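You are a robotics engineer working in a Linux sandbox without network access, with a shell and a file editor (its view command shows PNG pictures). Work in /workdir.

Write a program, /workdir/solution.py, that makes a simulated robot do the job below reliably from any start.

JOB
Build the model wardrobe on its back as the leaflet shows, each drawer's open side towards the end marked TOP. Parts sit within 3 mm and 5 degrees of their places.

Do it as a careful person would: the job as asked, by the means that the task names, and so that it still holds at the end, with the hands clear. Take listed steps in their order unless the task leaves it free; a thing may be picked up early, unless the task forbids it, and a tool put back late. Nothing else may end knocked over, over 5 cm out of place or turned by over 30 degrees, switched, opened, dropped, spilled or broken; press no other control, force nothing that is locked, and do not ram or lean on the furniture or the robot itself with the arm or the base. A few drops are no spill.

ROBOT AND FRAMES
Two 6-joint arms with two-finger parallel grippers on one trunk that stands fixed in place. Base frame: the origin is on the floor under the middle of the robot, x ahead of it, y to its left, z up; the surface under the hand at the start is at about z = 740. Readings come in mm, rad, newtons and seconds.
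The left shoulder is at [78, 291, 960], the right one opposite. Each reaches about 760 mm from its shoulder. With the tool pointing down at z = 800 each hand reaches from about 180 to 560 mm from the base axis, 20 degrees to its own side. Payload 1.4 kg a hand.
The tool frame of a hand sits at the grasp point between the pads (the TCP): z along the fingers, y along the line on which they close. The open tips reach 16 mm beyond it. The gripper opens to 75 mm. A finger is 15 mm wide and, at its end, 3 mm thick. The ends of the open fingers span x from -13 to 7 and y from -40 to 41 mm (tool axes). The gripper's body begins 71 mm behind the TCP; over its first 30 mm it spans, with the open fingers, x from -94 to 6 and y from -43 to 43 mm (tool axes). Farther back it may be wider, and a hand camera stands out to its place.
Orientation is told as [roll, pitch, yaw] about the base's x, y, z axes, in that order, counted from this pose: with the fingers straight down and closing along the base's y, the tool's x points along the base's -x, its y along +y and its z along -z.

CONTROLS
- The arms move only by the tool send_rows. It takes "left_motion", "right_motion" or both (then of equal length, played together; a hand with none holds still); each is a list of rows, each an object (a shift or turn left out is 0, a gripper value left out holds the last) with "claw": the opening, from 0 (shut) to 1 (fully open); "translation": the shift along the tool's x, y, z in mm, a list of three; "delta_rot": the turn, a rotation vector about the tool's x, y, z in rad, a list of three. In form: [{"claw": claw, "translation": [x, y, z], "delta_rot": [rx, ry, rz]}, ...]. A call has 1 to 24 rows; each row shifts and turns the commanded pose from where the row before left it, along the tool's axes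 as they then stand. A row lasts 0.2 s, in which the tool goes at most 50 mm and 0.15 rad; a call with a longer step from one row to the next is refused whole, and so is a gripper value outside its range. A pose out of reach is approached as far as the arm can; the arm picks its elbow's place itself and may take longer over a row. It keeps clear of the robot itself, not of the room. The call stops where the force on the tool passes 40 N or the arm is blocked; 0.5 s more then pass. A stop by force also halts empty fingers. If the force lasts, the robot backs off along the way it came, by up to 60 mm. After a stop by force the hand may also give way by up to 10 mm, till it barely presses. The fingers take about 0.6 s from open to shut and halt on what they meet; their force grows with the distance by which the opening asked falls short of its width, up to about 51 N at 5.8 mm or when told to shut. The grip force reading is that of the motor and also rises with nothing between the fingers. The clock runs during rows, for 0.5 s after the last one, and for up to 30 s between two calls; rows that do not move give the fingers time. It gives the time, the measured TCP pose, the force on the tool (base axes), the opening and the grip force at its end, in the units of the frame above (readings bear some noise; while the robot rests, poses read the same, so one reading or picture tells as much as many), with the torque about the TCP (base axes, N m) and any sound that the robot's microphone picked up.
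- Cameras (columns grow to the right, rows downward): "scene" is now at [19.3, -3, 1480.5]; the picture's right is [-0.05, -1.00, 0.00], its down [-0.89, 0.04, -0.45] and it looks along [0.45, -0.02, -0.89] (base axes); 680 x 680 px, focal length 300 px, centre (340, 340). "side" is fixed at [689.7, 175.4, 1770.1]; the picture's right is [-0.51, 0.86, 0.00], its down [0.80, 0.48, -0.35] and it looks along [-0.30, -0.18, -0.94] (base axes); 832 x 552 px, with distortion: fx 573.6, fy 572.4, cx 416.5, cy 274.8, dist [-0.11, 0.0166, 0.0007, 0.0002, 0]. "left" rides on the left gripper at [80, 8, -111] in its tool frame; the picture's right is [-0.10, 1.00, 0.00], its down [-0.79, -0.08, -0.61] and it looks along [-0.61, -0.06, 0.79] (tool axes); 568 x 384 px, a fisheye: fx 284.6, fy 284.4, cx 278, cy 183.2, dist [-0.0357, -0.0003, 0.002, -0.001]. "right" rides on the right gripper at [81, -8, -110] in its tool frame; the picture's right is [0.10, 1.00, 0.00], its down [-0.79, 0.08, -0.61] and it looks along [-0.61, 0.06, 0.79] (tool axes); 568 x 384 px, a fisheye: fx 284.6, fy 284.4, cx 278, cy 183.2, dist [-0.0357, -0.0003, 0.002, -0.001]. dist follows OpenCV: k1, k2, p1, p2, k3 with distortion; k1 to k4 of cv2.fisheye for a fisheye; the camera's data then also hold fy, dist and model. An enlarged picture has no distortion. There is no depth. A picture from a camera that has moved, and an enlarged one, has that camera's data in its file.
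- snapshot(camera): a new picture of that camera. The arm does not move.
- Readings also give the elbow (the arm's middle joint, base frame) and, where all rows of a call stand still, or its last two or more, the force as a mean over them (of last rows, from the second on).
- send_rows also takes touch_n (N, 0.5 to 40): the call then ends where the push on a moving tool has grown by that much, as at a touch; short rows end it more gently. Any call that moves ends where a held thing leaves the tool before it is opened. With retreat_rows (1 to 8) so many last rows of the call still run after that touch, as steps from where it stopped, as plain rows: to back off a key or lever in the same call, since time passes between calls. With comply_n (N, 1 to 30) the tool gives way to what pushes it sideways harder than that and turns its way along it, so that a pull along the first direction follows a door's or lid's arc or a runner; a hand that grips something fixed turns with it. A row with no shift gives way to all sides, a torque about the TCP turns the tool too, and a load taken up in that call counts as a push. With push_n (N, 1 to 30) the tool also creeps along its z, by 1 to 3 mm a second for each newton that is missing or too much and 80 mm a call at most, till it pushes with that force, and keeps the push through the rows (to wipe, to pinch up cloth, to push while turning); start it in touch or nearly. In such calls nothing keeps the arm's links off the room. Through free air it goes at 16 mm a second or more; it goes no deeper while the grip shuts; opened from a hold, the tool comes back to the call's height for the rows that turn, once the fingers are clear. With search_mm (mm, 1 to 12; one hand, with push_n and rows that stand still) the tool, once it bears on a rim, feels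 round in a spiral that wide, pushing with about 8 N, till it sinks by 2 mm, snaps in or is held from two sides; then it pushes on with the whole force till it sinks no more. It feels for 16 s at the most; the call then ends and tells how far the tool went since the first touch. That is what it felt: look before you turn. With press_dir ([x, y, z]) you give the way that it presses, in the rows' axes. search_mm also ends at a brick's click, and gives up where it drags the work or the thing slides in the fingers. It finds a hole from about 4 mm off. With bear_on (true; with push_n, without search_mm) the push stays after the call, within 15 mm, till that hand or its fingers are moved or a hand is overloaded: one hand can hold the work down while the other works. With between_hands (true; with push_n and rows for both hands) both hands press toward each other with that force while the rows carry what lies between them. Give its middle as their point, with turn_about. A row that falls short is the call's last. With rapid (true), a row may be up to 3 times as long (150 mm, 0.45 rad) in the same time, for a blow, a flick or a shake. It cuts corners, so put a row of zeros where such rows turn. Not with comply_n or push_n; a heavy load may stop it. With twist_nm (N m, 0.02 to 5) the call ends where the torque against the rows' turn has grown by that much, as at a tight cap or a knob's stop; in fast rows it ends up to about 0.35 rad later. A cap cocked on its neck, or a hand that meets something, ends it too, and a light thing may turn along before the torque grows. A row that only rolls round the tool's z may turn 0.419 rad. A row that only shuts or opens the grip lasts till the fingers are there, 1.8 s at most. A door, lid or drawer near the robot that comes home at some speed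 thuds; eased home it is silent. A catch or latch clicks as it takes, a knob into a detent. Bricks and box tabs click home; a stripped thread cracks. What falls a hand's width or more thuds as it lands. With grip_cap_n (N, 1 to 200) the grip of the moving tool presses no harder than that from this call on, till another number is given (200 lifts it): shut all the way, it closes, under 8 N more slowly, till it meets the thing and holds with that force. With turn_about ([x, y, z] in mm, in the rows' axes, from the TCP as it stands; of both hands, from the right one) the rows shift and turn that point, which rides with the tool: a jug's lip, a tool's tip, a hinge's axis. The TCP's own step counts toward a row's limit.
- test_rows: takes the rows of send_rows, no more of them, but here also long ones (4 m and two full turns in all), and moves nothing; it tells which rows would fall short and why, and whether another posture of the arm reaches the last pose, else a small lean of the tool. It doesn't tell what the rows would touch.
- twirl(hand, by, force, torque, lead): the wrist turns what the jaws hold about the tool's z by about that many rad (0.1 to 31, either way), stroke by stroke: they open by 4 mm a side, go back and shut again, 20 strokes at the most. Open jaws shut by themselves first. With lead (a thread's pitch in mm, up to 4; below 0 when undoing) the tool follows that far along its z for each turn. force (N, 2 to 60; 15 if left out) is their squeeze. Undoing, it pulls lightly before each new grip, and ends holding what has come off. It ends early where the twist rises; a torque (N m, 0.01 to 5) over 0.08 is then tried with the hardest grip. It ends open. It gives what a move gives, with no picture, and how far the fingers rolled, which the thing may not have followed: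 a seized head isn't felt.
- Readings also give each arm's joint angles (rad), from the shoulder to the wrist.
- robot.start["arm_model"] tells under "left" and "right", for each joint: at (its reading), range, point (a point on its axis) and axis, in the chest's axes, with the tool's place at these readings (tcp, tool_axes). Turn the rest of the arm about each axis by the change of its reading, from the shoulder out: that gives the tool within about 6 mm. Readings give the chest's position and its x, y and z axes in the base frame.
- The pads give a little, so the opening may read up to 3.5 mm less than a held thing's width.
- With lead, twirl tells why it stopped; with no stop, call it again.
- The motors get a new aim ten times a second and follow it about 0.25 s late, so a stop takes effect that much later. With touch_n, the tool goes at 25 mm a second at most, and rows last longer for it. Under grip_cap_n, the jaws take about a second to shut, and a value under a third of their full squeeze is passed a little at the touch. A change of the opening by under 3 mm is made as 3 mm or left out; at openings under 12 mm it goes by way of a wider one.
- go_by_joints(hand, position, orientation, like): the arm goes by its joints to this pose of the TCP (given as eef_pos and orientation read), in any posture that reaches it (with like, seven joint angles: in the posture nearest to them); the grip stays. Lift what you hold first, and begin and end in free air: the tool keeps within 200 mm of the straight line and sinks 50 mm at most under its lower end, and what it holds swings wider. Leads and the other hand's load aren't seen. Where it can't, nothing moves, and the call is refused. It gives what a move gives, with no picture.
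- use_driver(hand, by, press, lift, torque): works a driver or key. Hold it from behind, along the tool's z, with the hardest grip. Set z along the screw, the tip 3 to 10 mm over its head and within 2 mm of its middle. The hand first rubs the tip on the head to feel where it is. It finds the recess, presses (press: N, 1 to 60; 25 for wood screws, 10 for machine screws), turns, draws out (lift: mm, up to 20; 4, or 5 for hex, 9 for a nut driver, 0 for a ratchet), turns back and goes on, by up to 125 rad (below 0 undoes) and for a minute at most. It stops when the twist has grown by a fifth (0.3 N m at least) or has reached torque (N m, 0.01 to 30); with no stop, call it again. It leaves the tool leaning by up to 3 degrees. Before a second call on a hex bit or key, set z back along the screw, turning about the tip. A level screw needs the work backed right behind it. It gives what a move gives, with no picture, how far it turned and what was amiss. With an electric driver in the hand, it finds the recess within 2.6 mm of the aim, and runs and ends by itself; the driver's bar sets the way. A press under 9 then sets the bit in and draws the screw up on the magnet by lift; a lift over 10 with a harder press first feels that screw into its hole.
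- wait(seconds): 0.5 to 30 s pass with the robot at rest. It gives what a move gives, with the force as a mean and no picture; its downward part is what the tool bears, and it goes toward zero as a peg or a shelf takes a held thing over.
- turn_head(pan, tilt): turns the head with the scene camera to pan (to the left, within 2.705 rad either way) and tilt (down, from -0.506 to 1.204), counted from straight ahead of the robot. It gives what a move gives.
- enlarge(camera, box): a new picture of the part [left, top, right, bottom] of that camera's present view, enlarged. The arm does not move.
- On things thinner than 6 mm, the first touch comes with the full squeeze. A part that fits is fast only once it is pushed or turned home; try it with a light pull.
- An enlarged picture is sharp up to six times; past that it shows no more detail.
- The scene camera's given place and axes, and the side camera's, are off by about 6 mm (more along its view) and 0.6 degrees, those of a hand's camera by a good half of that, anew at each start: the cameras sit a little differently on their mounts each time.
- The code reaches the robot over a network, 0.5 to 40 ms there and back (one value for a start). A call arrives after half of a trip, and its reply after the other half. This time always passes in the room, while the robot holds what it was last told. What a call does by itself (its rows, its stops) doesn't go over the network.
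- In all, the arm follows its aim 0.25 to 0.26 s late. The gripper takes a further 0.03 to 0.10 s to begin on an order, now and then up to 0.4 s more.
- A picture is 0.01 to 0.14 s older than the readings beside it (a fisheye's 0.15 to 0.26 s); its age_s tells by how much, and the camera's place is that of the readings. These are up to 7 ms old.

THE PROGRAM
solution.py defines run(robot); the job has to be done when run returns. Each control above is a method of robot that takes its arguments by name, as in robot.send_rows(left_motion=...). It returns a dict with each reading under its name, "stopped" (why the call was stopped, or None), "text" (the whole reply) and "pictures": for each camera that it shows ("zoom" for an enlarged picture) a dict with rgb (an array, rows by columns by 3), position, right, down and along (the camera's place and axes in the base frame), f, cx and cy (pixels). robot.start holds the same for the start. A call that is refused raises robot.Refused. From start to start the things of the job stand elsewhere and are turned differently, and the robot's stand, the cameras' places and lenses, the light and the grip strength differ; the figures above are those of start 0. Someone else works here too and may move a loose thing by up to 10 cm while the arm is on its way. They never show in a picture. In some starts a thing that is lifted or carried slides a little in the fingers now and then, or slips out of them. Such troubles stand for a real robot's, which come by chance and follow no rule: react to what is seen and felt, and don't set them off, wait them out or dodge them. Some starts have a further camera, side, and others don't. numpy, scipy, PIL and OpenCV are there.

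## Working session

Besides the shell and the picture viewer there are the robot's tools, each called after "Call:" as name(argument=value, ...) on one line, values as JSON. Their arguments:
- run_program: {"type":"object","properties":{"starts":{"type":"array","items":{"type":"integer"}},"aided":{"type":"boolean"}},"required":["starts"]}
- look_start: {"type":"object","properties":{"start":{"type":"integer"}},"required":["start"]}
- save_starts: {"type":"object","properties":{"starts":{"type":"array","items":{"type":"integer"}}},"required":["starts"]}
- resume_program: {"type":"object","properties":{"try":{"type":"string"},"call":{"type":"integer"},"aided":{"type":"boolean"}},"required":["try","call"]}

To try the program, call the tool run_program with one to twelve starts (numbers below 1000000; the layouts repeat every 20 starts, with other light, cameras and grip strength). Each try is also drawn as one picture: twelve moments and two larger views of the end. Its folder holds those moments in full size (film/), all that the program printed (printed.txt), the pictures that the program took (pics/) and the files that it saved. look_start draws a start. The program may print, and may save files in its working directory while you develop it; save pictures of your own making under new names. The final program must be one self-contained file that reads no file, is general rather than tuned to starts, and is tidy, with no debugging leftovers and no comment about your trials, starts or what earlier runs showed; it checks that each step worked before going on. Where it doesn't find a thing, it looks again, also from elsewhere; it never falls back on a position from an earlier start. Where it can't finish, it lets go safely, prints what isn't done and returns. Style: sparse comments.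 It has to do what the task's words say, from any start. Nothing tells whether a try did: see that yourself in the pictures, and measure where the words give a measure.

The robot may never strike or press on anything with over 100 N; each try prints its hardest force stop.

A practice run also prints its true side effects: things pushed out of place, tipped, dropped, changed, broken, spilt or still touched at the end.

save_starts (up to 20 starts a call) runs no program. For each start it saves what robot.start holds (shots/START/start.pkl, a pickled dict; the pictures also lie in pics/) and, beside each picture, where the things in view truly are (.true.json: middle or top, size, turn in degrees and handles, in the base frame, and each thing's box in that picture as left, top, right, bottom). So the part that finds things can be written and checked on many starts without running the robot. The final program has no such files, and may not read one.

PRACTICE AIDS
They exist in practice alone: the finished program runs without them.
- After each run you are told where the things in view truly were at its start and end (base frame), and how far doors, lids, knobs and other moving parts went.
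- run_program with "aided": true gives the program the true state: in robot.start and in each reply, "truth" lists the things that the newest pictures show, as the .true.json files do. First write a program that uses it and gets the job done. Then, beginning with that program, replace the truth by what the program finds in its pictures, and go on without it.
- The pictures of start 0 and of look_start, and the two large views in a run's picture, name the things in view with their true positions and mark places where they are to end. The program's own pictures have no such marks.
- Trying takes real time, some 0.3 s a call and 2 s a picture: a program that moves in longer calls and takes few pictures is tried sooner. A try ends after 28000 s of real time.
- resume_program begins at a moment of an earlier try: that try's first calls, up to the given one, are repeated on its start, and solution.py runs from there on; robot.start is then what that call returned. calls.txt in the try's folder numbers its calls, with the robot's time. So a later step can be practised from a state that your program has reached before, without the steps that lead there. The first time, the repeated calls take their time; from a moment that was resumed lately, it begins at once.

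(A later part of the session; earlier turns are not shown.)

```bash
cd /workdir; cat src/f_bench.py
```

```text
# ---------------------------------------------------------------- the bench as the cameras see it

REGION = (170, 790, -620, 520)
KIT = ["left rack", "right rack", "back", "stand"] + ["door"] * 2 + ["drawer"] * 3
# For each kind of thing: the turns to try, the grid's pitch and how many candidates to check.
SEARCHES = {"left rack": ((-0.4, 0.4), 4, 3), "right rack": ((-0.4, 0.4), 4, 3), "back": ((-np.pi, np.pi), 3, 3),
            "stand": ((-0.5, 0.5), 2, 3), "door": ((-np.pi, np.pi), 3, 8), "drawer": ((0, np.pi), 2, 6)}

# How far a part strays from its expected pose as a rule, and how far to search when it isn't there.
Freedom = collections.namedtuple("Freedom", "play roam")
FIXED = Freedom(sigma((0.2, 0.2, 0.05), (0.01, 0.01, 0.05)), None)
LYING = Freedom(sigma((0.5, 0.5, 0.1), (0.02, 0.02, 0.2)), sigma((5, 5, 0.01), (0.01, 0.01, 2.5)))
IN_RACK = Freedom(sigma((2, 0.4, 0.2), (1, 0.1, 0.2)), sigma((6, 0.3, 0.1), (2, 0.05, 0.1)))
WOBBLY = Freedom(sigma((0.6, 0.4, 0.2), (1.0, 0.1, 0.2)), sigma((0.5, 0.3, 0.3), (6, 0.02, 0.1)))
FALLEN = Freedom(sigma(1, 1), sigma(3, 3))
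SEATED = Freedom(sigma((0.6, 0.5, 0.25), (0.6, 0.1, 0.25)), sigma((1, 0.5, 4), (1, 1.5, 0.3)))


def gripped(local):
    """Between the pads a part can slide along them, and turn about the line on which they close."""
    shut = np.abs(local[1, :3]) > 0.7
    return Freedom(sigma(np.where(shut, 0.15, 0.5), np.where(shut, 0.4, 0.2)),
                   sigma(np.where(shut, 0.3, 4), np.where(shut, 3, 0.3)))


def leaning(angle):
    """How a board stands in its groove when it leans by this angle."""
    foot = -np.sign(angle) * THICK / 2
    slid = np.sign(angle) * max((DECK - BED) * np.tan(abs(angle)) - (GROOVE - THICK / 2), 0)
    return pose((0, foot + slid, 0), (angle, 0, 0)) @ pose((0, -foot, 0))


class Part(Frame):
    """A body with the pose that it is expected near, and how far it may stray from that."""

    def __init__(self, name, local, parent=None):
        super().__init__(local, parent, SHAPES[name], name)
        self.length, self.width, self.height = self.shape.hull[1] - self.shape.hull[0]
        self.seat, self.freedom, self.home = local, IN_RACK if parent else LYING, (parent, local)
        self.place = self.step = None
        self.facing_seen = self.tumbled = self.over_place = False
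        self.load = [Part(kind, flat(*at), self) for kind, *at in RACKED.get(name, [])]

    def error(self):
        return twist(inv(self.place) @ self.local)

    def expected(self):
        if self.freedom is WOBBLY:
            return self.place @ leaning(self.error()[3])
        if self.freedom is LYING:
            turn = self.local[:2, :3] @ self.seat[:2, :3].T
            shift = self.local[:2, 3] - self.seat[:2, 3]
            return moved(self.seat, np.r_[shift, 0, 0, 0, np.arctan2(turn[1, 0] - turn[0, 1], np.trace(turn))])
        return self.seat

    def rest(self, parent, freedom, seat=None):
        self.hang_on(parent)
        self.freedom, self.place = freedom, None
        self.local = self.seat = self.local if seat is None else seat

    def settle_in(self, back, place):
        self.rest(back, WOBBLY if self.name in SIDES else SEATED, place)
        self.place = place

    def seated(self, leeway=1.0):
        middle, error = (0, 0, self.height / 2), inv(self.place) @ self.local
        shift = (apply(error, middle) - middle) * [0.4 if self.name in BETWEEN else 1, 1, 1]
        turn = rotvec(error) * [self.name != "rail", 1, 1]
        return max(np.linalg.norm(shift) / (2.8 if self.name == "door" else 2.4), np.linalg.norm(turn) / (3 * DEG)) < leeway

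    def inside_others(self):
        """Whether a built part's pose would have it sunk into what bears it or what lies at its ends."""
        x, _, z = np.zeros(3) if self.place is None else self.error()[:3]
        return z < -1.5 or (z < 2.5 and abs(x) > 2.5)

    def bears(self, other):
        """Whether another part sits in this one's slots."""
        ends = apply(inv(self.world), other.corners())
        return self.name in WALLS and other.step > self.step and box_distance(ends, self.shape.hull[None]).min() < 0.5

    def flip(self, axis):
        """Turn the model over about one of its own axes."""
        middle = block(self.name)[0]
        turn = pose(middle, np.pi * np.eye(3)[axis]) @ pose(-middle)
        self.local, self.seat = self.local @ turn, self.seat @ turn

    def corners(self):
        return apply(self.world, list(itertools.product(*self.shape.hull.T)))


class Bench:
    def __init__(self, robot):
        self.robot, self.rng = robot, np.random.default_rng(0)
        self.arms = [Arm(robot, side) for side in ("left", "right")]
        self.head = Frame(np.eye(4))
        self.eye = Frame(np.eye(4), self.head)
        self.plinth = Frame(np.eye(4), shape=PLINTH)
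        self.parts, self.back, self.before = [], None, None
        self.missing = [Part(name, flat(0, 0, TABLE)) for name in KIT]

    def limbs(self, *but):
        return [b for arm in self.arms if arm not in but for b in [arm.hand] + arm.links]

    def bodies(self):
        return self.parts + [self.plinth] + self.limbs()

    def obstacles(self, *but):
        return [b for b in self.parts + [self.plinth] if b not in but]

    def build_corners(self, margin=0):
        spans = (-128 - margin, 128 + margin), (-115 - margin, 115 + margin), (10, 80)
        return apply(self.back.world, list(itertools.product(*spans)))

    def face_table(self):
        self.robot.turn_head(pan=0.0, tilt=1.08)
        picture = self.robot.snapshot(camera="scene")["pictures"]["scene"]
        self.head.local = camera_pose(picture)
        self.whole = View(picture, self.eye)

    def overhead(self, points):
        """An enlarged picture from the head that shows the points."""
        uv = self.whole.project(points)
        side = int(np.clip(np.ptp(uv, axis=0).max() + 10, 114, 680))
        left, top = np.clip((uv.min(0) + uv.max(0) - side) / 2, 0, 680 - side).astype(int).tolist()
        picture = self.robot.enlarge(camera="scene", box=[left, top, left + side, top + side])["pictures"]["zoom"]
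        self.head.local = camera_pose(picture)
        return View(picture, self.eye)

    def overview(self):
        return self.overhead(np.array(list(itertools.product(REGION[:2], REGION[2:], [TABLE]))))

    def tiles(self):
        ys = np.linspace(REGION[2], REGION[3], 4)
        return [self.overhead(np.array(list(itertools.product(xs, (y0 - 15, y1 + 15), (TABLE, TABLE + 70)))))
                for xs in ((REGION[0], 560), (440, REGION[1])) for y0, y1 in zip(ys, ys[1:])]

    def in_view(self, views):
        def shows(view, part):
            uv = view.project(part.corners())
            return (uv.max(0) > 0).all() and (uv.min(0) < view.size).all()
        return [p for p in self.parts if any(shows(v, p) for v in views)]

    def adjust(self, views, loose=None, prior=None):
        """Fit all that the views show; loose widens the play of what may have moved."""
        wanted = self.in_view(views)
        spread = {p: p.freedom.play for p in wanted} | (loose or {})
        return Fit(views, wanted, self.bodies(), spread, {p: p.expected() for p in wanted} | (prior or {}))

    def hunt(self, views, frame, spread, reach=30):
        """Search for one frame by the edges that move with it."""
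        wanted = [p for p in self.in_view(views) if any((frame in p.chain()) != (frame in v.frame.chain()) for v in views)]
        search(views, wanted, self.bodies(), {frame: spread}, self.rng, reach)

    def improve(self, fit, views, frame, spread, loose, prior, coarse=False):
        """Search for a frame, and keep the new fit if clearly more edges agree with it."""
        before = {f: f.local for f in fit.frames + [frame]}
        if coarse:
            self.hunt([v.halved() for v in views], frame, spread, 45)
        self.hunt(views, frame, spread / (3 if coarse else 1), 40)
        trial = self.adjust(views, loose | {frame: spread / 2}, prior | {frame: frame.local})
        dev.log("      improve", frame.name, fit.worth(), trial.worth(), offset(before[frame], frame.local) * [1, 1, 1, 57, 57, 57])  # dev
        if trial.worth() > fit.worth() + 12 and not (isinstance(frame, Part) and frame.inside_others()):
            if isinstance(frame, Part) and frame.freedom is not LYING and frame.freedom is not WOBBLY:
                frame.seat = frame.local
            prior[frame] = frame.expected() if isinstance(frame, Part) else frame.local
            return trial
        for f, T in before.items():
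            f.local = T
        return fit

    def review(self, fit, views, loose, prior, suspects=(), trusted=BETWEEN + ("door",)):
        """Search for the suspects, and for parts that don't show where they are expected, bar trusted built ones."""
        for part in sorted(self.in_view(views), key=lambda p: len(p.chain())):
            share, found = fit.support(part)
            doubtful = share < (0.6 if part.freedom is SEATED else 0.8) and fit.tried(part) - found > 14
            doubtful &= part.place is None or part.name not in trusted
            if part.freedom.roam is not None and (part in suspects or doubtful):
                fit = self.improve(fit, views, part, part.freedom.roam, loose, prior)
        return fit

    def observe(self, arm, points, suspects=(), learn=False):
        """Look with the head and the hand, and bring the hand and all that is in view up to date."""
        dev.before(self, arm, points, suspects, learn)  # dev
        views = top, own = self.overhead(points), arm.view()
        guess = arm.hand.local
        doubt = np.repeat(np.linalg.norm(arm.drift.predict(arm.read)[1].reshape(2, 3), axis=1) / 1.4, 3)
        loose, prior = {arm.hand: doubt * 1.5 if learn else sigma(1.2, 0.35)}, {arm.hand: guess}
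        helpers = [a for a in self.arms if a is not arm and a.held and not a.parked]
        loose |= {a.hand: sigma(1.5, 0.4) for a in helpers}
        if doubt[0] > 3:
            self.hunt([own.halved()], arm.hand, doubt * 0.7, 45)
        if learn:
            self.hunt([own], arm.hand, sigma(1.8, 0.5))
        fit = self.adjust(views, loose, prior)
        if fit.support(view=own)[0] < 0.7:
            fit = self.improve(fit, views, arm.hand, sigma(1.8, 0.5), loose, prior)
        fit = self.review(fit, views, loose, prior, suspects)
        if fit.support(view=own)[0] < 0.6:
            fit = self.review(self.improve(fit, views, arm.hand, np.maximum(doubt, sigma(5, 1.5)), loose, prior, True), views, loose, prior)
        share, found = fit.support(view=own)
        dev.observed(self, arm, fit, top, own, guess)  # dev
        if share < 0.55 or found < 25:
            arm.hand.local = guess
            raise Trouble("the hand camera's picture doesn't match the bench")
        if arm.held and np.abs(twist(inv(arm.held.seat) @ arm.held.local) / arm.held.freedom.play).max() > 2.5:
            arm.held.seat = arm.held.local
        arm.sighted(learn)
        for helper in helpers:
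            helper.sighted(False)
        return fit

    def calibrate(self, arm):
        """Find where the camera sits on the hand, by the open fingers in its picture."""
        tips, mount = Frame(np.eye(4), arm.hand, FINGERTIPS), arm.eye.local
        view = arm.view()
        search([view], [tips], [tips], {arm.eye: sigma(2.5, 0.3)}, self.rng)
        fit = Fit([view], [tips], [tips], {arm.eye: sigma(3, 0.35)}, {arm.eye: mount})
        arm.calibrated = fit.support()[0] > 0.6
        dev.log("mount", arm.side, fit.support(), offset(mount, arm.eye.local))  # dev
        if not arm.calibrated:
            arm.eye.local = mount

    def tint(self, views, part, points):
        """How yellow the part looks at some points of its own."""
        points, values = apply(part.world, points), []
        for view in views:
            uv = view.project(points)
            uv = uv[view.inside(uv) & ~hidden(view.frame.world[:3, 3], points, self.bodies())]
            _, green, blue = view.picture["rgb"][tuple(uv.round().astype(int).T[::-1])].astype(float).T
            values.extend((green - blue) / (green + blue + 1))
        return np.median(values) if values else np.nan

    def has_handle(self, views, part):
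        """Whether a brass handle stands where the model has it; glare may bleach its top."""
        top = part.height - HANDLES[part.name]
        y, reach = (-14.65, 22) if part.name == "door" else (0, 13)
        xs = np.linspace(-reach, reach, 7)
        face = [(x * 2.4, dy, top) for x in xs[[0, 1, 5, 6]] for dy in (-10, 0, 10)]
        crown = [(x, y + dy, part.height) for x in xs for dy in (-1.5, 1.5)]
        flanks = [(x, y + dy, top + dz) for x in xs for dy in (-3.9, 3.9) for dz in (6, 9)]
        return any(self.tint(views, part, handle) > self.tint(views, part, face) + 0.06 for handle in (crown, flanks))

    def shows(self, fit, views, part, share, whole=False):
        support, found = fit.support(None if whole else part)
        return support > share and found > 20 and (part.name not in HANDLES or self.has_handle(views, part))

    def discover(self, views, root):
        """Put root where the views show it, at its present height and tilt, with all that hangs on it."""
        yaws, cell, tries = SEARCHES[root.name]
        group = [p for p in self.parts if root in p.chain()]
        others = [b for b in self.bodies() if b not in group]
        kept, best = root.local, None
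        tall = root.name.endswith("rack")
        for T in Survey(views, REGION, others, cell).spot(root, group[tall:], tries, yaws):
            root.local = T
            spread = {root: sigma((3, 3, 0.3 if self.back else 4), (0.3, 0.3, 1.5))}
            search(views, group, self.bodies(), spread, self.rng, 14)
            fit = Fit(views, group, self.bodies(), spread)
            if self.shows(fit, views, root, best[0] if best else 0.55 if root.step is None else 0.8, True):
                best = fit.support()[0], root.local
        root.local = best[1] if best else kept
        dev.log("discover", root.name, best and best[0], root.local[:3, 3], heading(root.local) / DEG)  # dev
        return best is not None

    def is_near(self, views, part, spread):
        """Whether the views show the part about where it is put."""
        self.hunt(views, part, spread, 45)
        if part.freedom is not LYING and part.freedom is not WOBBLY:
            part.seat = part.local
        fit = self.adjust(views, {part: spread})
        dev.log("near?", part.name, fit.support(part), part.local[:3, 3])  # dev
        return self.shows(fit, views, part, 0.78)

    def find(self, views, part):
        """Look for a thing in its rack, in its place in the build, and standing on the table."""
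        if part.home[0]:
            part.rest(part.home[0], IN_RACK, part.home[1])
            if self.is_near(views, part, IN_RACK.roam * [3, 1, 1, 1, 1, 1]):
                return True
        if part.over_place:
            part.settle_in(self.back, STEPS[part.step][1])
            if self.is_near(views, part, part.freedom.roam):
                return True
        part.rest(None, LYING, flat(0, 0, TABLE))
        return part.name in KIT and self.discover(views, part)

    def lose(self, part):
        self.parts.remove(part)
        self.missing.append(part)
        part.facing_seen = False

    def dropped(self):
        return [p for p in self.missing if p.step is not None]

    def remember(self):
        """Keep a picture of the table, to tell later where a dropped part has landed."""
        self.before = self.overview(), {p: Frame(p.world, shape=p.shape) for p in self.parts}

    def rummage(self, part):
        picture, places = self.before
        return Rummage(picture, self.overview(), [places[p] for p in places if p is part] + self.limbs(), block(part.name)[1], self.rng)

    def lay(self, part, T):
        """Put a fallen part with the middle of its block at a pose."""
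        roll = np.arctan2(-T[2, 1], T[2, 2]) * (part.name == "rail")
        part.rest(None, FALLEN, T @ pose(r=(roll, 0, 0)) @ pose(-block(part.name)[0]))

    def turn_over(self, views, part):
        """Flip the part's model if it clearly fits better so, or as well and upright; gives the fit and whether it did."""
        start, tries = (part.local, part.seat), []
        for axis in (None, 0, 1, 2):
            part.local, part.seat = start
            if axis is not None:
                part.flip(axis)
            fit = Fit(views, [part], self.bodies(), {part: part.freedom.play})
            upright = 4 * part.world[2, 2] * (part.name in REVERSIBLE)
            handle = 40 * (part.name in HANDLES and self.has_handle(views, part))
            tries.append((fit.worth() + upright + handle + 6 * (axis is None), fit, axis, part.local, part.seat))
        dev.log("flips", part.name, [round(t[0]) for t in tries])  # dev
        _, fit, axis, part.local, part.seat = max(tries, key=lambda t: t[0])
        return fit, axis is not None

    def identify(self, views, part, guesses):
        """Take the guess that the views bear out best, and tell whether they do so well."""
        tries = []
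        for T in guesses:
            self.lay(part, T)
            search(views, [part], self.bodies(), {part: sigma(1.5, 1.5)}, self.rng, 14)
            tries.append((self.turn_over(views, part)[0], part.local))
        fit, T = max(tries, key=lambda t: t[0].worth())
        part.rest(None, FALLEN, T)
        dev.log("identify", part.name, *["%.2f/%d" % fit.support(view=v) for v in views], twist(T) * [1, 1, 1, 57.3, 57.3, 57.3])  # dev
        [dev.shown(fit, v, k) for k, v in enumerate(views)]  # dev
        return all(fit.support(view=v)[0] > 0.6 and fit.support(view=v)[1] > 15 for v in views)

    def confirm(self, part):
        """Count a loose part as lost unless the head sees it where it should be."""
        views = [self.overhead(part.corners())]
        if not self.shows(self.review(self.adjust(views), views, {}, {}, [part]), views, part, 0.7):
            self.lose(part)

    def take_stock(self, views):
        """Look in the views for every thing that is missing."""
        queue = list(self.missing)
        for part in queue:
            self.parts += [part] + part.load
            if not self.find(views, part):
                del self.parts[-1 - len(part.load):]
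                continue
            self.missing.remove(part)
            if part.name == "back":
                self.back = part
                roots = {p: sigma((20, 20, 0.01), (0.002, 0.002, 5)) for p in self.parts if p.parent is None}
                self.adjust(views, roots | {self.eye: sigma(6, 0.6)})
                queue += [p for p in self.missing if p.name.endswith("rack")]
            if part.name == "drawer" and part.place is None:
                self.tell_facing(views, part)
        self.adjust(views)
        for part in self.parts:
            if part.name in RACKED:
                part.rest(None, FIXED, part.expected())

    def find_build(self):
        """Bring the back panel's pose up to date; tells whether the head sees it."""
        views = [self.overhead(self.build_corners(25))]
        for spread in (1, 3, 10):
            self.hunt(views, self.back, sigma((spread, spread, 0.01), (0.01, 0.01, spread / 3)), 45)
            fit = self.adjust(views, {self.back: sigma((10, 10, 0.05), (0.02, 0.02, 3))})
            if fit.support(self.back)[0] > 0.75:
                return True
        return self.discover(self.tiles(), self.back)

    def check_build(self, newest):
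        """Bring the built parts up to date from the head's view, and return those that are there."""
        views = [self.overhead(self.build_corners())]
        placed = [p for p in self.parts if p.place is not None]
        for part in placed:
            part.seat = part.seat if part is newest else part.place
            part.local = part.expected()
        fit = self.review(self.adjust(views), views, {}, {}, [p for p in placed if p.name in SIDES], ["rail"])
        dev.shown(fit, views[0])  # dev
        dev.log("built", *["%.2f/%d" % fit.support(p) for p in placed])  # dev
        for part in placed:
            if fit.support(part)[0] < 0.35 and fit.tried(part) > 30:
                dev.log("GONE", part.name)  # dev
                self.lose(part)
        return [p for p in placed if p in self.parts]

    def tell_facing(self, views, drawer):
        """Turn a drawer's model so that it opens where the views show a dark inside; tells whether they settle it."""
        others = [b for b in self.bodies() if b is not drawer]
        for view, side in itertools.product(views, (1, -1)):
            eye = view.frame.world[:3, 3]
            points = apply(drawer.world, list(itertools.product(np.linspace(-30, 30, 13), [side * 18.3], np.linspace(8, 48, 8))))
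            uv = view.project(points)
            uv = uv[view.inside(uv) & ~hidden(eye, points, others)]
            if side * unit(eye - points.mean(0)) @ drawer.world[:3, 1] > 0.22 and len(uv) > 0.8 * len(points):
                dark, light = np.percentile(view.colours(uv).mean(1), (8, 92))
                dev.log("facing", side, dark / light)  # dev
                if not 0.57 < dark / light < 0.73:
                    if (dark / light < 0.65) != (side > 0):
                        drawer.flip(2)
                    return Fit(views, [drawer], self.bodies(), {drawer: drawer.freedom.play}).support()[0] > 0.7
        return False
```

```bash
cd /workdir; cat src/g_plan.py
```

```text
# ---------------------------------------------------------------- grips and routes

CRUISE = TABLE + 106
WIDE, NARROW, TIGHT = 19, 11, 8
Grip = collections.namedtuple("Grip", "arm tool width cost")


def opening(width, slack):
    return round(min(width + slack, OPEN))


def slack_for(part):
    return TIGHT if part.freedom is FALLEN else WIDE


def leaned(tip, width, cost, leans):
    """Holds that have the fingertips at the frame tip, close along its y and come from its z."""
    found = []
    for turn, lean in itertools.product((0, np.pi), leans):
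        tool = pose(r=(0, 0, turn)) @ pose(r=(0, lean * DEG, 0)) @ DOWN
        ends = apply(tool, [(-4.5, 0, 16), (7, 0, 16), (-1, 0, 9)])
        tool[:3, 3] = -np.r_[ends[2, :2], ends[:2, 2].min()]
        found.append((tip @ tool, width, cost + (lean / 14) ** 2))
    return found


@functools.cache
def holds(name):
    """Tool poses in a part's frame by which it can be put in, each with the width gripped and a cost."""
    length, width, height = np.diff(SHAPES[name].hull, axis=0)[0]
    if name == "drawer":
        ways = [(flat(0, 0, height - 11.5, turn * ACROSS), 31.8 if turn else 7.5, 3.0 * turn) for turn in (0, 1)]
    elif name == "door":
        ways = [(flat(0, -14.65, height - 13), 7.5, 0.0)]
    else:
        tip = -3 if name == "rail" else height - (28 if name in WALLS else 20)
        ways = [(flat(u, 0, tip), width, abs(u) / 18) for u in (0, -10, 10, -25, 25, -45, 45) if abs(u) < length / 2 - 14]
    return [hold for way in ways for hold in leaned(*way, range(-60, 61, 10))]


@functools.cache
def spare_holds(name):
    """Holds from every side, for a part that has fallen."""
    (middle, half), axes, found = block(name), np.eye(3), []
    for run, shut, way in itertools.permutations(range(3)):
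        if half[shut] < 35 and (name, shut) != ("drawer", 1):
            depths = (18, 10) if half[way] > 9 else (2 * half[way] - 0.8, 2 * half[way] - 2)
            places = np.unique(np.linspace(-1, 1, 9) * max(half[run] - 10, 0))
            for sign, u, k in itertools.product((-1, 1), places, (0, 1)):
                tip = pose(middle + u * axes[run] + sign * (half[way] - depths[k]) * axes[way])
                tip[:3, :3] = np.c_[np.cross(axes[shut], sign * axes[way]), axes[shut], sign * axes[way]]
                found += leaned(tip, 2 * half[shut], 1.5 * k + abs(u) / 25, range(-40, 41, 20))
    return found


def stance(part, tool):
    """How the part lies on level ground with the tool on top."""
    under = np.argmax(np.abs(tool[:3, 2]) * [1, 1, 1.9])
    down = np.eye(3)[under] * np.sign(tool[under, 2])
    T = pose(r=np.cross(UP, down) * ACROSS + [np.pi * (down[2] > 0), 0, 0])
    return shifted(T, -UP * apply(T, part.shape.hull)[:, 2].min())


def lifted(tool, lowest):
    """The tool raised until what lies lowest below it is at cruising height."""
    return shifted(tool, UP * max(CRUISE - lowest, 0))


def strain(arm, *tools, least=0.1):
    """A cost for coming near the joints' limits."""
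    room = min(arm.linkage.room(T) for T in tools)
    return np.inf if room < least else 12 * max(0.35 - room, 0)


def strain_at(grip, where, tilted=None, least=0.1):
    tool = where @ grip.tool
    return strain(grip.arm, tool, lifted(tool if tilted is None else tilted @ grip.tool, where[2, 3]), least=least)


def sweep(arm, A, B, early=0.0):
    """Poses from A to B that swing the wrist round the shoulder and turn the tool about the vertical."""
    link = arm.linkage
    a, b = link.angles(A), link.angles(B)
    D = B[:3, :3] @ A[:3, :3].T
    guess = b[0] + b[5] - a[0] - a[5]
    turn = guess + wrap(np.arctan2(D[1, 0] - D[0, 1], D[0, 0] + D[1, 1]) - guess)
    ends = [apply(T, link.wrist) - link.base for T in (A, B)]
    polar = np.array([(np.hypot(x, y), np.arctan2(y, x), z) for x, y, z in ends])
    count = int(max(np.linalg.norm(ends[1] - ends[0]) / 28, abs(turn) / 0.09, np.linalg.norm(rotvec(D)) / 0.09)) + 2
    path = []
    for s in ease(count):
        t = s + early * s * (1 - s)
        T = flat(0, 0, 0, turn * t) @ blend(A, flat(0, 0, 0, -turn) @ B, t)
        radius, swing, z = polar[0] + s * (polar[1] - polar[0])
        T[:3, 3] = link.base + [radius * np.cos(swing), radius * np.sin(swing), z] - T[:3, :3] @ link.wrist
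        path.append(T)
    return path


class Planner:
    def __init__(self, bench):
        self.bench = bench

    def room_for(self, grip, part, where, slack):
        """How clear the open hand is of everything when it holds the part at where."""
        points, margins = hand_skin(opening(grip.width, slack))
        points = apply(where @ grip.tool, points)
        ghost = Frame(where, shape=part.shape)
        free = clearance(points, margins, self.bench.obstacles(part), 6)
        return min(free, 4 + clearance(points, margins - 3, [ghost]), (points[:, 2] - margins).min() - TABLE + 4)

    def grips(self, part, places, slack, among=None):
        """The grips that work at one of the places, cheapest first, each with its best place."""
        among = among or [Grip(arm, *hold) for arm in self.bench.arms for hold in holds(part.name)]
        rated = [(grip.cost + strain_at(grip, *where), k, j) for k, grip in enumerate(among) for j, where in enumerate(places)]
        found = []
        for cost, k, j in sorted(r for r in rated if r[0] < np.inf):
            grip = among[k]
            if sum(g.arm is grip.arm and g.tool[:3, 1] @ grip.tool[:3, 1] > 0.9 for g, _ in found) < 8:
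                room = self.room_for(grip, part, places[j][0], slack)
                if room > 1:
                    found.append((grip._replace(cost=cost + (6 - room) / 2), places[j][0]))
        return sorted(found, key=lambda f: f[0].cost)

    def goals(self, part, place):
        """The poses in which the part may end, each with the pose in which it is tilted to go in."""
        back, dip = self.bench.back.world, np.sign(place[1, 3] - DIVIDER_Y) * (part.name in BETWEEN) * 15 / part.length
        ways = [place] + [place @ flat(0, 0, 0, np.pi)] * (part.name in REVERSIBLE)
        return [(back @ way, back @ moved(way, np.array([0, 0, 0, dip, 0, 0]))) for way in ways]

    def goal_for(self, part, place, grip):
        """The pose in which the part can best end in the grip that it is in, if there is one."""
        rated = [(strain_at(grip, *goal, least=0.04), self.room_for(grip, part, goal[0], NARROW), goal[0])
                 for goal in self.goals(part, place)]
        fitting = [(cost - room / 2, goal) for cost, room, goal in rated if cost < np.inf and room > -2]
        return min(fitting, key=lambda f: f[0], default=(0, None))[1]

    def direct(self, part, place):
        """The cheapest grip that takes the part from where it is to its place."""
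        goals, best = self.goals(part, place), None
        every = [Grip(arm, *hold) for arm in self.bench.arms for hold in holds(part.name)]
        rated = [(g.cost + strain_at(g, part.world) + strain_at(g, *goal), k, j)
                 for k, g in enumerate(every) for j, goal in enumerate(goals)]
        for cost, k, j in sorted(rated):
            if cost >= (best.cost if best else np.inf):
                break
            grip = every[k]
            room = min(self.room_for(grip, part, part.world, slack_for(part)),
                       self.room_for(grip, part, goals[j][0], NARROW))
            if room > 1 and (best is None or cost + (6 - room) / 2 < best.cost):
                best = grip._replace(cost=cost + (6 - room) / 2)
        return best

    def rests(self, part, lying):
        """Sets of spots where the part might stand while the grip on it is changed: the back panel, then the table."""
        back, yaws = self.bench.back.world, np.arange(0, 360, 15) * DEG
        if part.name in WALLS and lying[2, 2] > 0.5:
            spots = [flat(x, y, DECK, a) for x in (-40, 0, 40) for y in (-40, 10, 50) for a in yaws]
            feet = [apply(T, [(s * part.length / 2, 0, 0) for s in (-0.6, 0.6)]) for T in spots]
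            yield [back @ T for T, ends in zip(spots, feet)
                   if np.abs(ends[:, :2]).max() < 98 and np.abs(ends[:, 1] - DIVIDER_Y).min() > 12]
        spots = [flat(x, y, TABLE, a) @ lying for x in (255, 295, 380, 460) for y in range(-470, 471, 45) for a in yaws[::2]]
        yield [T for T in spots if np.abs(apply(T, part.shape.hull)[:, 0] - 380).max() < 175]

    def via_rest(self, part, place, firsts):
        """The cheapest of the first grips with a spot from which a second grip reaches the place."""
        seconds = firsts if place is None else [g for g, _ in self.grips(part, self.goals(part, place), NARROW)]
        firsts, seconds, shell, best = few(firsts), few(seconds), skin([part.shape.hull], 12), None
        if not firsts or not seconds:
            return None
        for spots in self.rests(part, np.eye(4) if place is not None else stance(part, firsts[0].tool)):
            options = []
            for spot in spots:
                pair = [min((g.cost + strain_at(g, spot), k) for k, g in enumerate(gs)) for gs in (firsts, seconds)]
                options.append((pair[0][0] + pair[1][0], firsts[pair[0][1]], seconds[pair[1][1]], spot))
            for cost, first, second, spot in sorted(options, key=lambda o: o[0]):
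                if cost >= (best[0] if best else np.inf):
                    break
                others = self.bench.obstacles(part, *[self.bench.back] * int(apply(spot, shell)[:, 2].min() > TABLE + 5))
                space = clearance(apply(spot, shell), np.zeros(len(shell)), others, 30)
                if space > 10 and min(self.room_for(g, part, spot, WIDE) for g in (first, second)) > 3:
                    cost += (30 - space) / 10
                    best = min(best or (np.inf,), (cost, first, spot), key=lambda o: o[0])
            if best:
                return best

    def resting_spot(self, part, place, grip):
        plan = place is not None and upright(grip) and self.via_rest(part, place, [grip]) or self.via_rest(part, None, [grip])
        if not plan:
            raise Trouble(f"there is no room to set the {part.name} down")
        return plan[2]

    def meetings(self, part, first, second):
        """Poses in mid-air in which the two hands, each on its own side, hold the part from above."""
        level = Rotation.align_vectors([-UP], [first.tool[:3, 2] + second.tool[:3, 2] + 1e-3])[0].as_rotvec()
        shell = np.concatenate([skin([part.shape.hull], 99)] + [apply(g.tool, skin(WRIST, 99)) for g in (first, second)])
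        wrists = [apply(g.tool, g.arm.linkage.wrist) * (1 if g.arm.side == "left" else -1) for g in (first, second)]
        for tilt, yaw in itertools.product((0, -20, -40, 20), range(0, 360, 15)):
            T = pose(r=(0, tilt * DEG, 0)) @ flat(0, 0, 0, yaw * DEG) @ pose(r=level)
            T[:3, 3] = -apply(T, (first.tool + second.tool)[:3, 3] / 2) * [1, 1, 0] + UP * (CRUISE + 15 - apply(T, shell)[:, 2].min())
            if T[1, :3] @ sum(wrists) > 110:
                yield from (shifted(T, (x, y, 0)) for x in (300, 370) for y in (0, -90, 90))

    def hand_over(self, part, place, grip):
        """The cheapest way to pass the part to the other hand, as the cost, that hand's grip and the part's pose."""
        other, goals = next(a for a in self.bench.arms if a is not grip.arm), self.goals(part, place)
        offers = [Grip(other, *hold) for hold in holds(part.name)]
        offers = [g._replace(cost=g.cost + min(6, *[strain_at(g, *goal) for goal in goals])) for g in offers]
        giver = [Frame(grip.tool, shape=hand_shape(opening(grip.width, slack))) for slack in (0, NARROW)]
        best = None
        for offer in sorted(offers, key=lambda g: g.cost):
            if best and offer.cost >= best[0]:
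                break
            points, margins = hand_skin(opening(offer.width, WIDE))
            points = apply(offer.tool, points)
            if clearance(points, margins, giver) > 4 and clearance(points, margins, [Frame(np.eye(4), shape=part.shape)]) > -3:
                for where in self.meetings(part, grip, offer):
                    tools = where @ offer.tool, shifted(where @ offer.tool, 65 * where[:3, 2])
                    cost = offer.cost + strain(other, *tools) + strain(grip.arm, where @ grip.tool, where @ grip.tool @ pose((0, 0, -60)))
                    if cost < (best[0] if best else np.inf):
                        best = cost, offer, where
        return best

    def spare_grips(self, part):
        """All grips from above with which an arm reaches a fallen part."""
        spare = [Grip(arm, *hold) for arm in self.bench.arms for hold in spare_holds(part.name) + holds(part.name)]
        spare = [g._replace(cost=g.cost + strain_at(g, part.world)) for g in spare if (part.world @ g.tool)[2, 2] < -0.45]
        return [g for g in spare if g.cost < np.inf]

    def rescue(self, part, place):
        """A grip on a fallen part with which it can be stood up or passed to the other hand, or else moved into the open."""
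        rooms = [(g, self.room_for(g, part, part.world, slack_for(part))) for g in self.spare_grips(part)]
        best = None
        for grip in sorted((g._replace(cost=g.cost + 6 - room) for g, room in rooms if room > -1), key=lambda g: g.cost)[:40]:
            if best and grip.cost + 3 >= best.cost:
                break
            plan = self.via_rest(part, None, [grip._replace(cost=0)]) if upright(grip) else self.hand_over(part, place, grip._replace(cost=0))
            cost = grip.cost + (plan[0] if plan else 30)
            if not best or cost < best.cost:
                best = grip._replace(cost=cost)
        return best

    def pusher(self, part, shell, way, far):
        """An arm and a first pose for shut fingers that push a part this far along the x of the frame way."""
        line = apply(inv(way), shell)
        points, margins = hand_skin(0)
        others, options = self.bench.obstacles(part), []
        for aside, behind, turn in itertools.product((0, -12, 12), (9, 14), np.arange(0, 180, 30) * DEG):
            band = line[np.abs(line[:, 1] - aside) < 7]
            for x, _, z in [band[band[:, 0] < band[:, 0].min() + 4].min(0)] if len(band) else []:
                for tool, _, cost in leaned(way @ flat(x - behind, aside, z + 1.5, turn), 0, abs(aside) / 2, (-30, -15, 0, 15, 30)):
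                    options.append((cost, tool, shifted(tool, way[:3, 0] * (far + behind - 5))))
        for _, first, last in sorted(options, key=lambda o: o[0]):
            for arm in self.bench.arms:
                if strain(arm, first, last, lifted(first, shell[:, 2].min()), least=0.06) < np.inf:
                    if clearance(apply(first, points), margins, others + [part], 1) > -0.5 and all(
                            clearance(apply(blend(first, last, s), points), margins, others, 1) > -1 for s in (1, 0.7, 0.4, 0.2)):
                        return arm, first, (last - first)[:3, 3]

    def shove(self, part):
        """A push that takes a fallen part to where it can be gripped, as the arm, its first pose and its shift."""
        shell, others = apply(part.world, skin([part.shape.hull], 5)), self.bench.obstacles(part)
        grips = self.spare_grips(part)
        grips, options = grips[::len(grips) // 25 + 1], []
        for yaw in np.arange(0, 360, 20) * DEG:
            way = flat(*shell.mean(0), yaw)
            for far in range(10, 91, 10):
                swept = shell + way[:3, 0] * far + 2 * UP
                if clearance(swept, np.zeros(len(swept)), others, 1) <= 0 or swept[:, 0].min() < min(shell[:, 0].min(), 200):
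                    break
                if far % 20:
                    where = shifted(part.world, way[:3, 0] * far)
                    options.append((far / 40 - max((self.room_for(g, part, where, WIDE) for g in grips), default=0), far, way))
        for _, far, way in sorted(options, key=lambda o: o[0])[:20]:
            if found := self.pusher(part, shell, way, far):
                return found
        raise Trouble(f"no hand can take the {part.name} where it is")

    def first_grip(self, part, place):
        direct = self.direct(part, place)
        if direct and direct.cost < 9:
            return direct
        staged = self.via_rest(part, place, [g for g, _ in self.grips(part, [[part.world]], slack_for(part))])
        if staged and (not direct or staged[0] + 5 < direct.cost):
            return staged[1]._replace(cost=staged[0] + 5)
        return direct or self.rescue(part, place)

    def route(self, arm, goal):
        """A path up, across and down that keeps the hand and its load clear."""
        start, part = arm.hand.local, arm.held
        points, margins = hand_skin(round(arm.gap))
        if part:
            shell = apply(part.local, skin([part.shape.hull], 15))
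            points, margins = np.r_[points, shell], np.r_[margins, np.full(len(shell), 9.0)]
        others, best = self.bench.obstacles(part) + self.bench.limbs(arm), None
        first, last = [lifted(T, apply(T, points)[:, 2].min()) for T in (start, goal)]
        for over, up, early in itertools.product((0, 70, 140), (0, 70), (0, -1, 1)):
            A, B = shifted(first, UP * up), shifted(last, UP * over)
            across = sweep(arm, A, B, early) + straight(B, last) * (over > 0)
            reach = min(arm.linkage.room(T) for T in [A] + across) - min(arm.linkage.room(start), 0)
            free = min(clearance(apply(T, points), margins, others, 3) for T in across[:-1])
            worth = min(free, 100 * reach + 5)
            if best is None or worth > best[0]:
                best = worth, free, [start] + straight(start, A) + across + straight(last, goal)
            if worth >= 3:
                break
        if best[1] < -6:
            raise Trouble("there is no clear way for the hand")
        return best[2]


def upright(grip):
    """Whether the part can be stood up in this grip."""
    return grip.tool[2, 2] < -0.45 and abs(grip.tool[2, 1]) < 0.3


def few(grips):
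    """The three cheapest grips of each hand and way round."""
    kept = []
    for grip in grips:
        if sum(g.arm is grip.arm and g.tool[:3, 1] @ grip.tool[:3, 1] > 0.9 for g in kept) < 3:
            kept.append(grip)
    return kept
```

```bash
cd /workdir; cat src/e_arm.py; cat src/d_kin.py
```

```text
class Trouble(Exception):
    """A step did not go as meant."""


class OutOfReach(Trouble):
    """An arm fell short of a pose."""


class Drift:
    """Gaussian process for how the true tool pose departs from the motors' reading."""

    NOISE = np.diag(sigma(0.8, 0.17) ** 2)

    def __init__(self, linkage):
        self.linkage, self.marks, self.errors = linkage, [], []

    def describe(self, T):
        q = self.linkage.angles(T)
        J = self.linkage.jacobian(q)
        weight = T[:3, :3] @ [-35, 0, -110]
        levers = J[2] + np.cross(J[3:].T, weight)[:, 2]
        sag = -J * levers * [0, 1 / 400, 1 / 300, 1 / 100, 1 / 100, 1 / 100] * DEG
        world = np.eye(6)
        world[:3, 3:] = np.cross(np.eye(3), T[:3, 3] - [0, 0, 1480]).T
        tool = np.kron(np.eye(2), T[:3, :3])
        return q, J * 0.4 * DEG, np.c_[J * 1.3 * DEG, 1.5 * sag, world * sigma(6, 0.5), tool * sigma(1.5, 0.4)]

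    @staticmethod
    def kernel(marks, others):
        q, J, F = map(np.array, zip(*marks))
        p, K, G = map(np.array, zip(*others))
        near = np.exp(-0.5 * (((q[:, None] - p) / [0.6, 0.6, 0.6, 0.6, 0.6, 1.2]) ** 2).sum(2))
        return np.vstack(F) @ np.vstack(G).T + np.vstack(J) @ np.vstack(K).T * np.kron(near, np.ones((6, 6)))

    def learn(self, read, true):
        mark = self.describe(read)
        keep = [k for k, old in enumerate(self.marks) if np.abs(old[0] - mark[0]).max() > 0.12][-60:]
        self.marks = [self.marks[k] for k in keep] + [mark]
        self.errors = [self.errors[k] for k in keep] + [offset(read, true)]
        self.inverse = np.linalg.inv(self.kernel(self.marks, self.marks) + np.kron(np.eye(len(self.marks)), self.NOISE))

    def predict(self, read):
        """The expected error and its standard deviations."""
        mark = [self.describe(read)]
        mean, cov = np.zeros(6), self.kernel(mark, mark) + self.NOISE
        if self.marks:
            link = self.kernel(mark, self.marks)
            gain = link @ self.inverse
            mean, cov = gain @ np.concatenate(self.errors), cov - gain @ link.T
        return mean, np.sqrt(np.diag(cov))


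# How far each joint jumps when it breaks away from friction.
JUMP = np.array([1.0, 3, 5, 6, 3, 3]) * 1e-3


class Lag:
    """Kalman filter for how far each joint trails its command: a friction band and a sag."""

    NOISE = (np.array([1.2, 3.5, 5, 5, 2.5, 2.5]) * 1e-3) ** 2
    SPREAD = (np.array([(0.7, 1), (3, 4), (3.5, 6), (2, 5), (1.5, 3.5), (1.5, 1.5)]) * 1e-3) ** 2
    USUAL = np.array([(2.8, 0), (12.7, -1.5), (6, -2.5), (4, 0), (5.4, 0), (4.5, 0)]) * 1e-3

    def __init__(self):
        self.mean, self.cov = self.USUAL.copy(), self.SPREAD[:, None] * np.eye(2)

    def fade(self, step):
        keep = 0.995 * np.exp(-np.linalg.norm(step[1:5]))
        self.mean = self.USUAL + keep * (self.mean - self.USUAL)
        self.cov = keep ** 2 * self.cov + (1 - keep ** 2) * self.SPREAD[:, None] * np.eye(2)

    def learn(self, step, lag):
        for j in np.flatnonzero(np.abs(step) > 0.8 * JUMP + 0.8e-3):
            h = np.array([np.sign(step[j]), 1.0])
            gain = self.cov[j] @ h / (h @ self.cov[j] @ h + self.NOISE[j])
            self.mean[j] += gain * np.clip(lag[j] - h @ self.mean[j], -0.015, 0.015)
            self.cov[j] -= np.outer(gain, h @ self.cov[j])
        self.mean = np.clip(self.mean, [0, -0.015], [0.02, 0.015])

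    def lead(self, way):
        return self.mean[:, 0] * way + self.mean[:, 1]


def fewest_joints(slopes, miss):
    """The step that best takes out a miss, given that each joint that moves adds its own jump."""
    noise, best = (slopes ** 2).sum(0) * JUMP ** 2 / 2, None
    for use in np.array(list(itertools.product((0, 1), repeat=6)))[1:]:
        A = slopes * use
        step = np.linalg.solve(A.T @ A + np.eye(6) / 0.015 ** 2, A.T @ miss) * use
        cost = ((A @ step - miss) ** 2).sum() + noise @ use + step @ step / 0.015 ** 2
        if best is None or cost < best[0]:
            best = cost, step
    return np.clip(best[1], -0.03, 0.03)


class Arm:
    """One arm, moved by the poses that its tool is truly to take."""

    def __init__(self, robot, side):
        self.robot, self.side = robot, side
        self.linkage = linkage = Linkage(robot.start, side)
        self.drift, self.lag = Drift(linkage), Lag()
        self.command = tool_pose(robot.start, side)
        self.hand = Frame(self.command)
        self.eye = Frame(inv(self.command) @ camera_pose(robot.start["pictures"][side]), self.hand)
        self.links = [Frame(np.eye(4), shape=Shape(boxes, drawn=False)) for _, boxes in LINKS]
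        self.sighting = self.command, np.zeros(6)
        self.held, self.held_width, self.shut = None, 0.0, False
        self.calibrated = self.warm = self.parked = self.adrift = False
        self.note(robot.start)

    def note(self, reply):
        self.read, self.gap = tool_pose(reply, self.side), reply[self.side + "_finger_gap"]
        self.force = np.array(reply[self.side + "_ft_force"])
        self.hand.local, self.hand.shape = self.truth(self.read), hand_shape(round(self.gap))
        for link, (bend, _), T in zip(self.links, LINKS, self.linkage.frames(self.linkage.angles(self.hand.local))[1:]):
            link.local = T @ bend

    def truth(self, read):
        where, rest = self.sighting
        away = np.linalg.norm(offset(where, read) / sigma(80, 30))
        return moved(read, self.drift.predict(read)[0] + rest * np.exp(-away ** 2))

    def motor(self, true):
        read = true
        for _ in range(3):
            read = moved(read, offset(self.truth(read), true))
        return read

    def sighted(self, learn):
        """Take the hand's present pose as seen by its camera."""
        if learn:
            self.drift.learn(self.read, self.hand.local)
        self.sighting = self.read, offset(self.read, self.hand.local) - self.drift.predict(self.read)[0]

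    def send(self, poses, gap=None, rest=2):
        rows, commands = [], [self.command]
        if any(self.linkage.room(T) < -0.6 for T in poses):
            raise OutOfReach(f"the {self.side} arm can't go that way")
        for T in map(self.linkage.admit, poses):
            count = int(np.linalg.norm(offset(commands[-1], T).reshape(2, 3) / [[45], [0.13]], axis=1).max()) + 1
            for left in range(count, 0, -1):
                step = twist(inv(commands[-1]) @ blend(commands[-1], T, 1 / left))
                shift, turn = step[:3].round(1), step[3:].round(3)
                commands.append(commands[-1] @ pose(shift, turn))
                rows.append({"translation": shift.tolist(), "delta_rot": turn.tolist()})
        rows += [{"translation": [0, 0, 0]} for _ in range(rest)]
        if gap is not None:
            rows[0]["claw"], self.shut = gap / OPEN, gap == 0
        for k in range(0, len(rows), 24):
            try:
                reply = self.robot.send_rows(**{self.side + "_motion": rows[k:k + 24]})
            except self.robot.Refused as refusal:
                raise Trouble(f"the {self.side} arm's move was refused: {refusal}") from refusal
            self.note(reply)
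            short = "out of reach" in reply["text"]
            self.command = self.read if reply["stopped"] or short else commands[:k + 25][-1]
            self.adrift |= short
            if reply["stopped"]:
                raise Trouble(f"the {self.side} arm {reply['stopped']}")
            if short:
                self.anchor(reply)
                raise OutOfReach(f"the {self.side} arm fell short")
        if self.adrift:
            self.anchor(reply)

    def anchor(self, reply):
        """A row that falls short leaves the commanded pose unknown: command the present one."""
        position, orientation, joints = (list(reply[self.side + key]) for key in ("_eef_pos", "_orientation", "_joint angles"))
        with contextlib.suppress(self.robot.Refused):
            after = self.robot.go_by_joints(hand=self.side, position=position, orientation=orientation, like=joints)
            self.command, self.adrift = self.read, False
            self.note(after)
        dev.log("ANCHOR", self.adrift, offset(self.command, self.read), [l for l in reply["text"].splitlines() if "reach" in l])  # dev

    def grasps(self):
        return self.gap > max(self.held_width - 4.5, 1.0)

    def grip(self, gap):
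        self.send([], gap, rest=5)

    def led(self, T, lead):
        return moved(T, self.linkage.jacobian(self.linkage.angles(T)) @ lead)

    def drive(self, poses, free, rest=2):
        """Send poses and tell how far the joints went; in free air that shows how they trail."""
        before = self.linkage.angles(self.read)
        self.send(poses, rest=rest)
        if self.held and not self.grasps():
            raise Trouble(f"the {self.held.name} slipped from the fingers")
        after = self.linkage.angles(self.read)
        self.lag.fade(after - before)
        if free:
            self.lag.learn(after - before, self.linkage.angles(self.command) - after)
        return after - before

    def aim(self, true):
        """The reading for a true pose, and the lead with which friction leaves the joints there."""
        target = self.motor(true)
        if self.linkage.room(target) < -0.2:
            raise OutOfReach(f"the {self.side} arm can't reach that far")
        way = (self.linkage.angles(target) - self.linkage.angles(self.read)) / 1.2e-3
        return target, self.lag.lead(np.clip(way, -1, 1))

    def line(self, true, pace=12.0, free=True, ahead=0):
        """Go straight to a pose, at about pace millimetres a row; ahead shifts the start, to keep up a push."""
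        target, lead = self.aim(true)
        self.drive([self.led(T, lead) for T in straight(shifted(self.read, ahead), target, pace)], free)
        dev.moved(self, target)  # dev

    def slide(self, true, pace):
        """Go to a pose without easing the push on what the tool touches."""
        self.drive(straight(self.command, self.led(*self.aim(true)), pace), False)

    def trim(self, true, weigh, free=True, rounds=7):
        """Nudge a few joints at a time until the reading's errors, as weigh scales them, are under 1."""
        target, stuck = self.motor(true), np.zeros(6)
        for _ in range(rounds):
            miss = weigh @ offset(self.read, target)
            if np.abs(miss).max() < 1:
                break
            now, command = self.linkage.angles(self.read), self.linkage.angles(self.command)
            J = self.linkage.jacobian(now)
            step = fewest_joints(weigh @ J, miss)
            way = np.sign(step)
            lead = step + self.lag.lead(way)
            lead = np.where(way * stuck > 0, way * np.maximum(way * lead, way * (command - now) + 0.8 * JUMP), lead)
            change = np.clip(now + lead - command, -0.05, 0.05) * (free | (way != 0))
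            went = self.drive([moved(self.command, J @ change)], free, rest=1)
            stuck = way * (went * way < 0.8 * JUMP + 0.8e-3)
        dev.moved(self, target)  # dev

    def follow(self, path):
        first, last = offset(path[0], self.read), offset(path[-1], self.motor(path[-1]))
        poses = [moved(T, first + s * (last - first)) for T, s in zip(path, np.linspace(0, 1, len(path)))]
        self.drive(poses[1:], False, rest=3)

    def relax(self):
        self.send([self.led(self.read, self.lag.lead(0))])

    def view(self, wide=False):
        reply = self.robot.enlarge(camera=self.side, box=[70, 0, 490, 330] if wide else [110, 0, 450, 280])
        return View(reply["pictures"]["zoom"], self.eye)


def ease(count):
    s = np.arange(1, count + 1) / count
    return (s + s * s * (3 - 2 * s)) / 2


def straight(A, B, pace=22.0):
    return [blend(A, B, s) for s in ease(int(np.linalg.norm(offset(A, B) * np.repeat([1, 150], 3)) / pace) + 1)]


def within_reach(arm, T, room=0.08):
    """The pose, drawn toward the shoulder if it is too far out."""
    inward = (arm.linkage.base - T[:3, 3]) * [1, 1, 0]
    nearer = (shifted(T, inward * s) for s in np.linspace(0, 0.4, 41))
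    return next((S for S in nearer if arm.linkage.room(S) > room), T)


# ---------------------------------------------------------------- arms

DOWN = np.diag([-1.0, 1.0, -1.0, 1.0])
JOINTS = [0, 1, 3, 4, 5, 6]


def tool_pose(reading, side):
    T = np.eye(4)
    T[:3, :3] = Rotation.from_euler("xyz", reading[side + "_orientation"]).as_matrix()
    T[:3, 3] = reading[side + "_eef_pos"]
    return T @ DOWN


class Linkage:
    """Closed-form kinematics. Its angles are: swing, shoulder, elbow, wrist pitch, wrist side and roll."""

    def __init__(self, start, side):
        model = start["arm_model"][side]
        point = np.array(model["point"])[JOINTS] + start["chest position"]
        axis = np.array(model["axis"])[JOINTS]
        tool = np.eye(4)
        tool[:3, :3] = Rotation.from_matrix(np.array(model["tool_axes"]).T).as_matrix()
        tool[:3, 3] = np.array(model["tcp"]) + start["chest position"]
        wrist = point[5] + axis[5] * ((point[4] - point[5]) @ axis[5])
        self.base = np.r_[point[0, :2], point[1, 2]]
        self.step = np.linalg.norm(point[1] - self.base)
        self.upper, self.fore, self.drop = np.linalg.norm(np.diff([*point[1:4], wrist], axis=0), axis=1)
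        self.wrist = apply(inv(tool), wrist)
        at = self.angles(tool)
        sign = np.sign(np.sum(self.jacobian(at)[3:].T * axis, axis=1))
        span = np.array(model["range"])[JOINTS] - np.array(model["at"])[JOINTS, None]
        self.limits = np.sort(at[:, None] + sign[:, None] * span, axis=1)
        self.limits[2, 0] = 0.0

    def angles(self, T):
        """The joint angles of a tool pose; an elbow angle below 0 tells how far it is out of reach."""
        w = T[:3, :3] @ self.wrist + T[:3, 3] - self.base
        swing = np.arctan2(w[1], w[0])
        c, s = np.cos(swing), np.sin(swing)
        M = np.array([[c, s, 0], [-s, c, 0], [0, 0, 1]]) @ T[:3, :3] @ DOWN[:3, :3]
        pitch, side, roll = np.arctan2(M[0, 2], M[2, 2]), -np.arcsin(M[1, 2]), np.arctan2(M[1, 0], M[1, 1])
        r = np.hypot(w[0], w[1]) - self.step + self.drop * np.sin(pitch)
        h = w[2] + self.drop * np.cos(pitch)
        bend = (r * r + h * h - self.upper ** 2 - self.fore ** 2) / (2 * self.upper * self.fore)
        elbow = np.arccos(max(bend, -1)) if bend < 1 else 1 - bend
        shoulder = -np.arctan2(h, r) - np.arctan2(self.fore * np.sin(elbow), self.upper + self.fore * np.cos(elbow))
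        return np.array([swing, shoulder, elbow, pitch - shoulder - elbow, side, roll])

    def frames(self, q):
        out = [flat(*self.base, q[0])]
        for reach, turn in (((self.step, 0, 0), (0, q[1], 0)), ((self.upper, 0, 0), (0, q[2], 0)),
                            ((self.fore, 0, 0), (0, q[3], 0)), ((0, 0, -self.drop), (q[4], 0, 0)),
                            ((0, 0, 0), (0, 0, q[5]))):
            out.append(out[-1] @ pose(reach, turn))
        return out + [out[-1] @ DOWN @ pose(-self.wrist)]

    def tool(self, q):
        return self.frames(q)[-1]

    def jacobian(self, q):
        *joints, tool = self.frames(q)
        axes = np.array([F[:3, k] for F, k in zip(joints, (2, 1, 1, 1, 0, 2))])
        return np.r_[np.cross(axes, [tool[:3, 3] - F[:3, 3] for F in joints]).T, axes.T]

    def admit(self, T):
        """The nearest pose within the joints' limits; it gives in turn rather than in place."""
        q, weigh = self.angles(T), 1 / sigma(1, 1)
        low, high = self.limits[:, 0] + [0.03, 0.03, 0.15, 0.03, 0.03, 0.03], self.limits[:, 1] - 0.03
        if ((low <= q) & (q <= high)).all():
            return T
        for _ in range(5):
            q = np.clip(q, low, high)
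            slopes = weigh[:, None] * self.jacobian(q) * ((low < q) & (q < high))
            q = q + np.clip(np.linalg.lstsq(slopes, weigh * offset(self.tool(q), T), rcond=None)[0], -0.15, 0.15)
        return self.tool(np.clip(q, low, high))

    def room(self, T):
        """How many radians the tightest joint has left at a pose."""
        q = self.angles(T)
        left = np.minimum(q - self.limits[:, 0], self.limits[:, 1] - q)
        left[2] -= 0.3
        return left.min()
```

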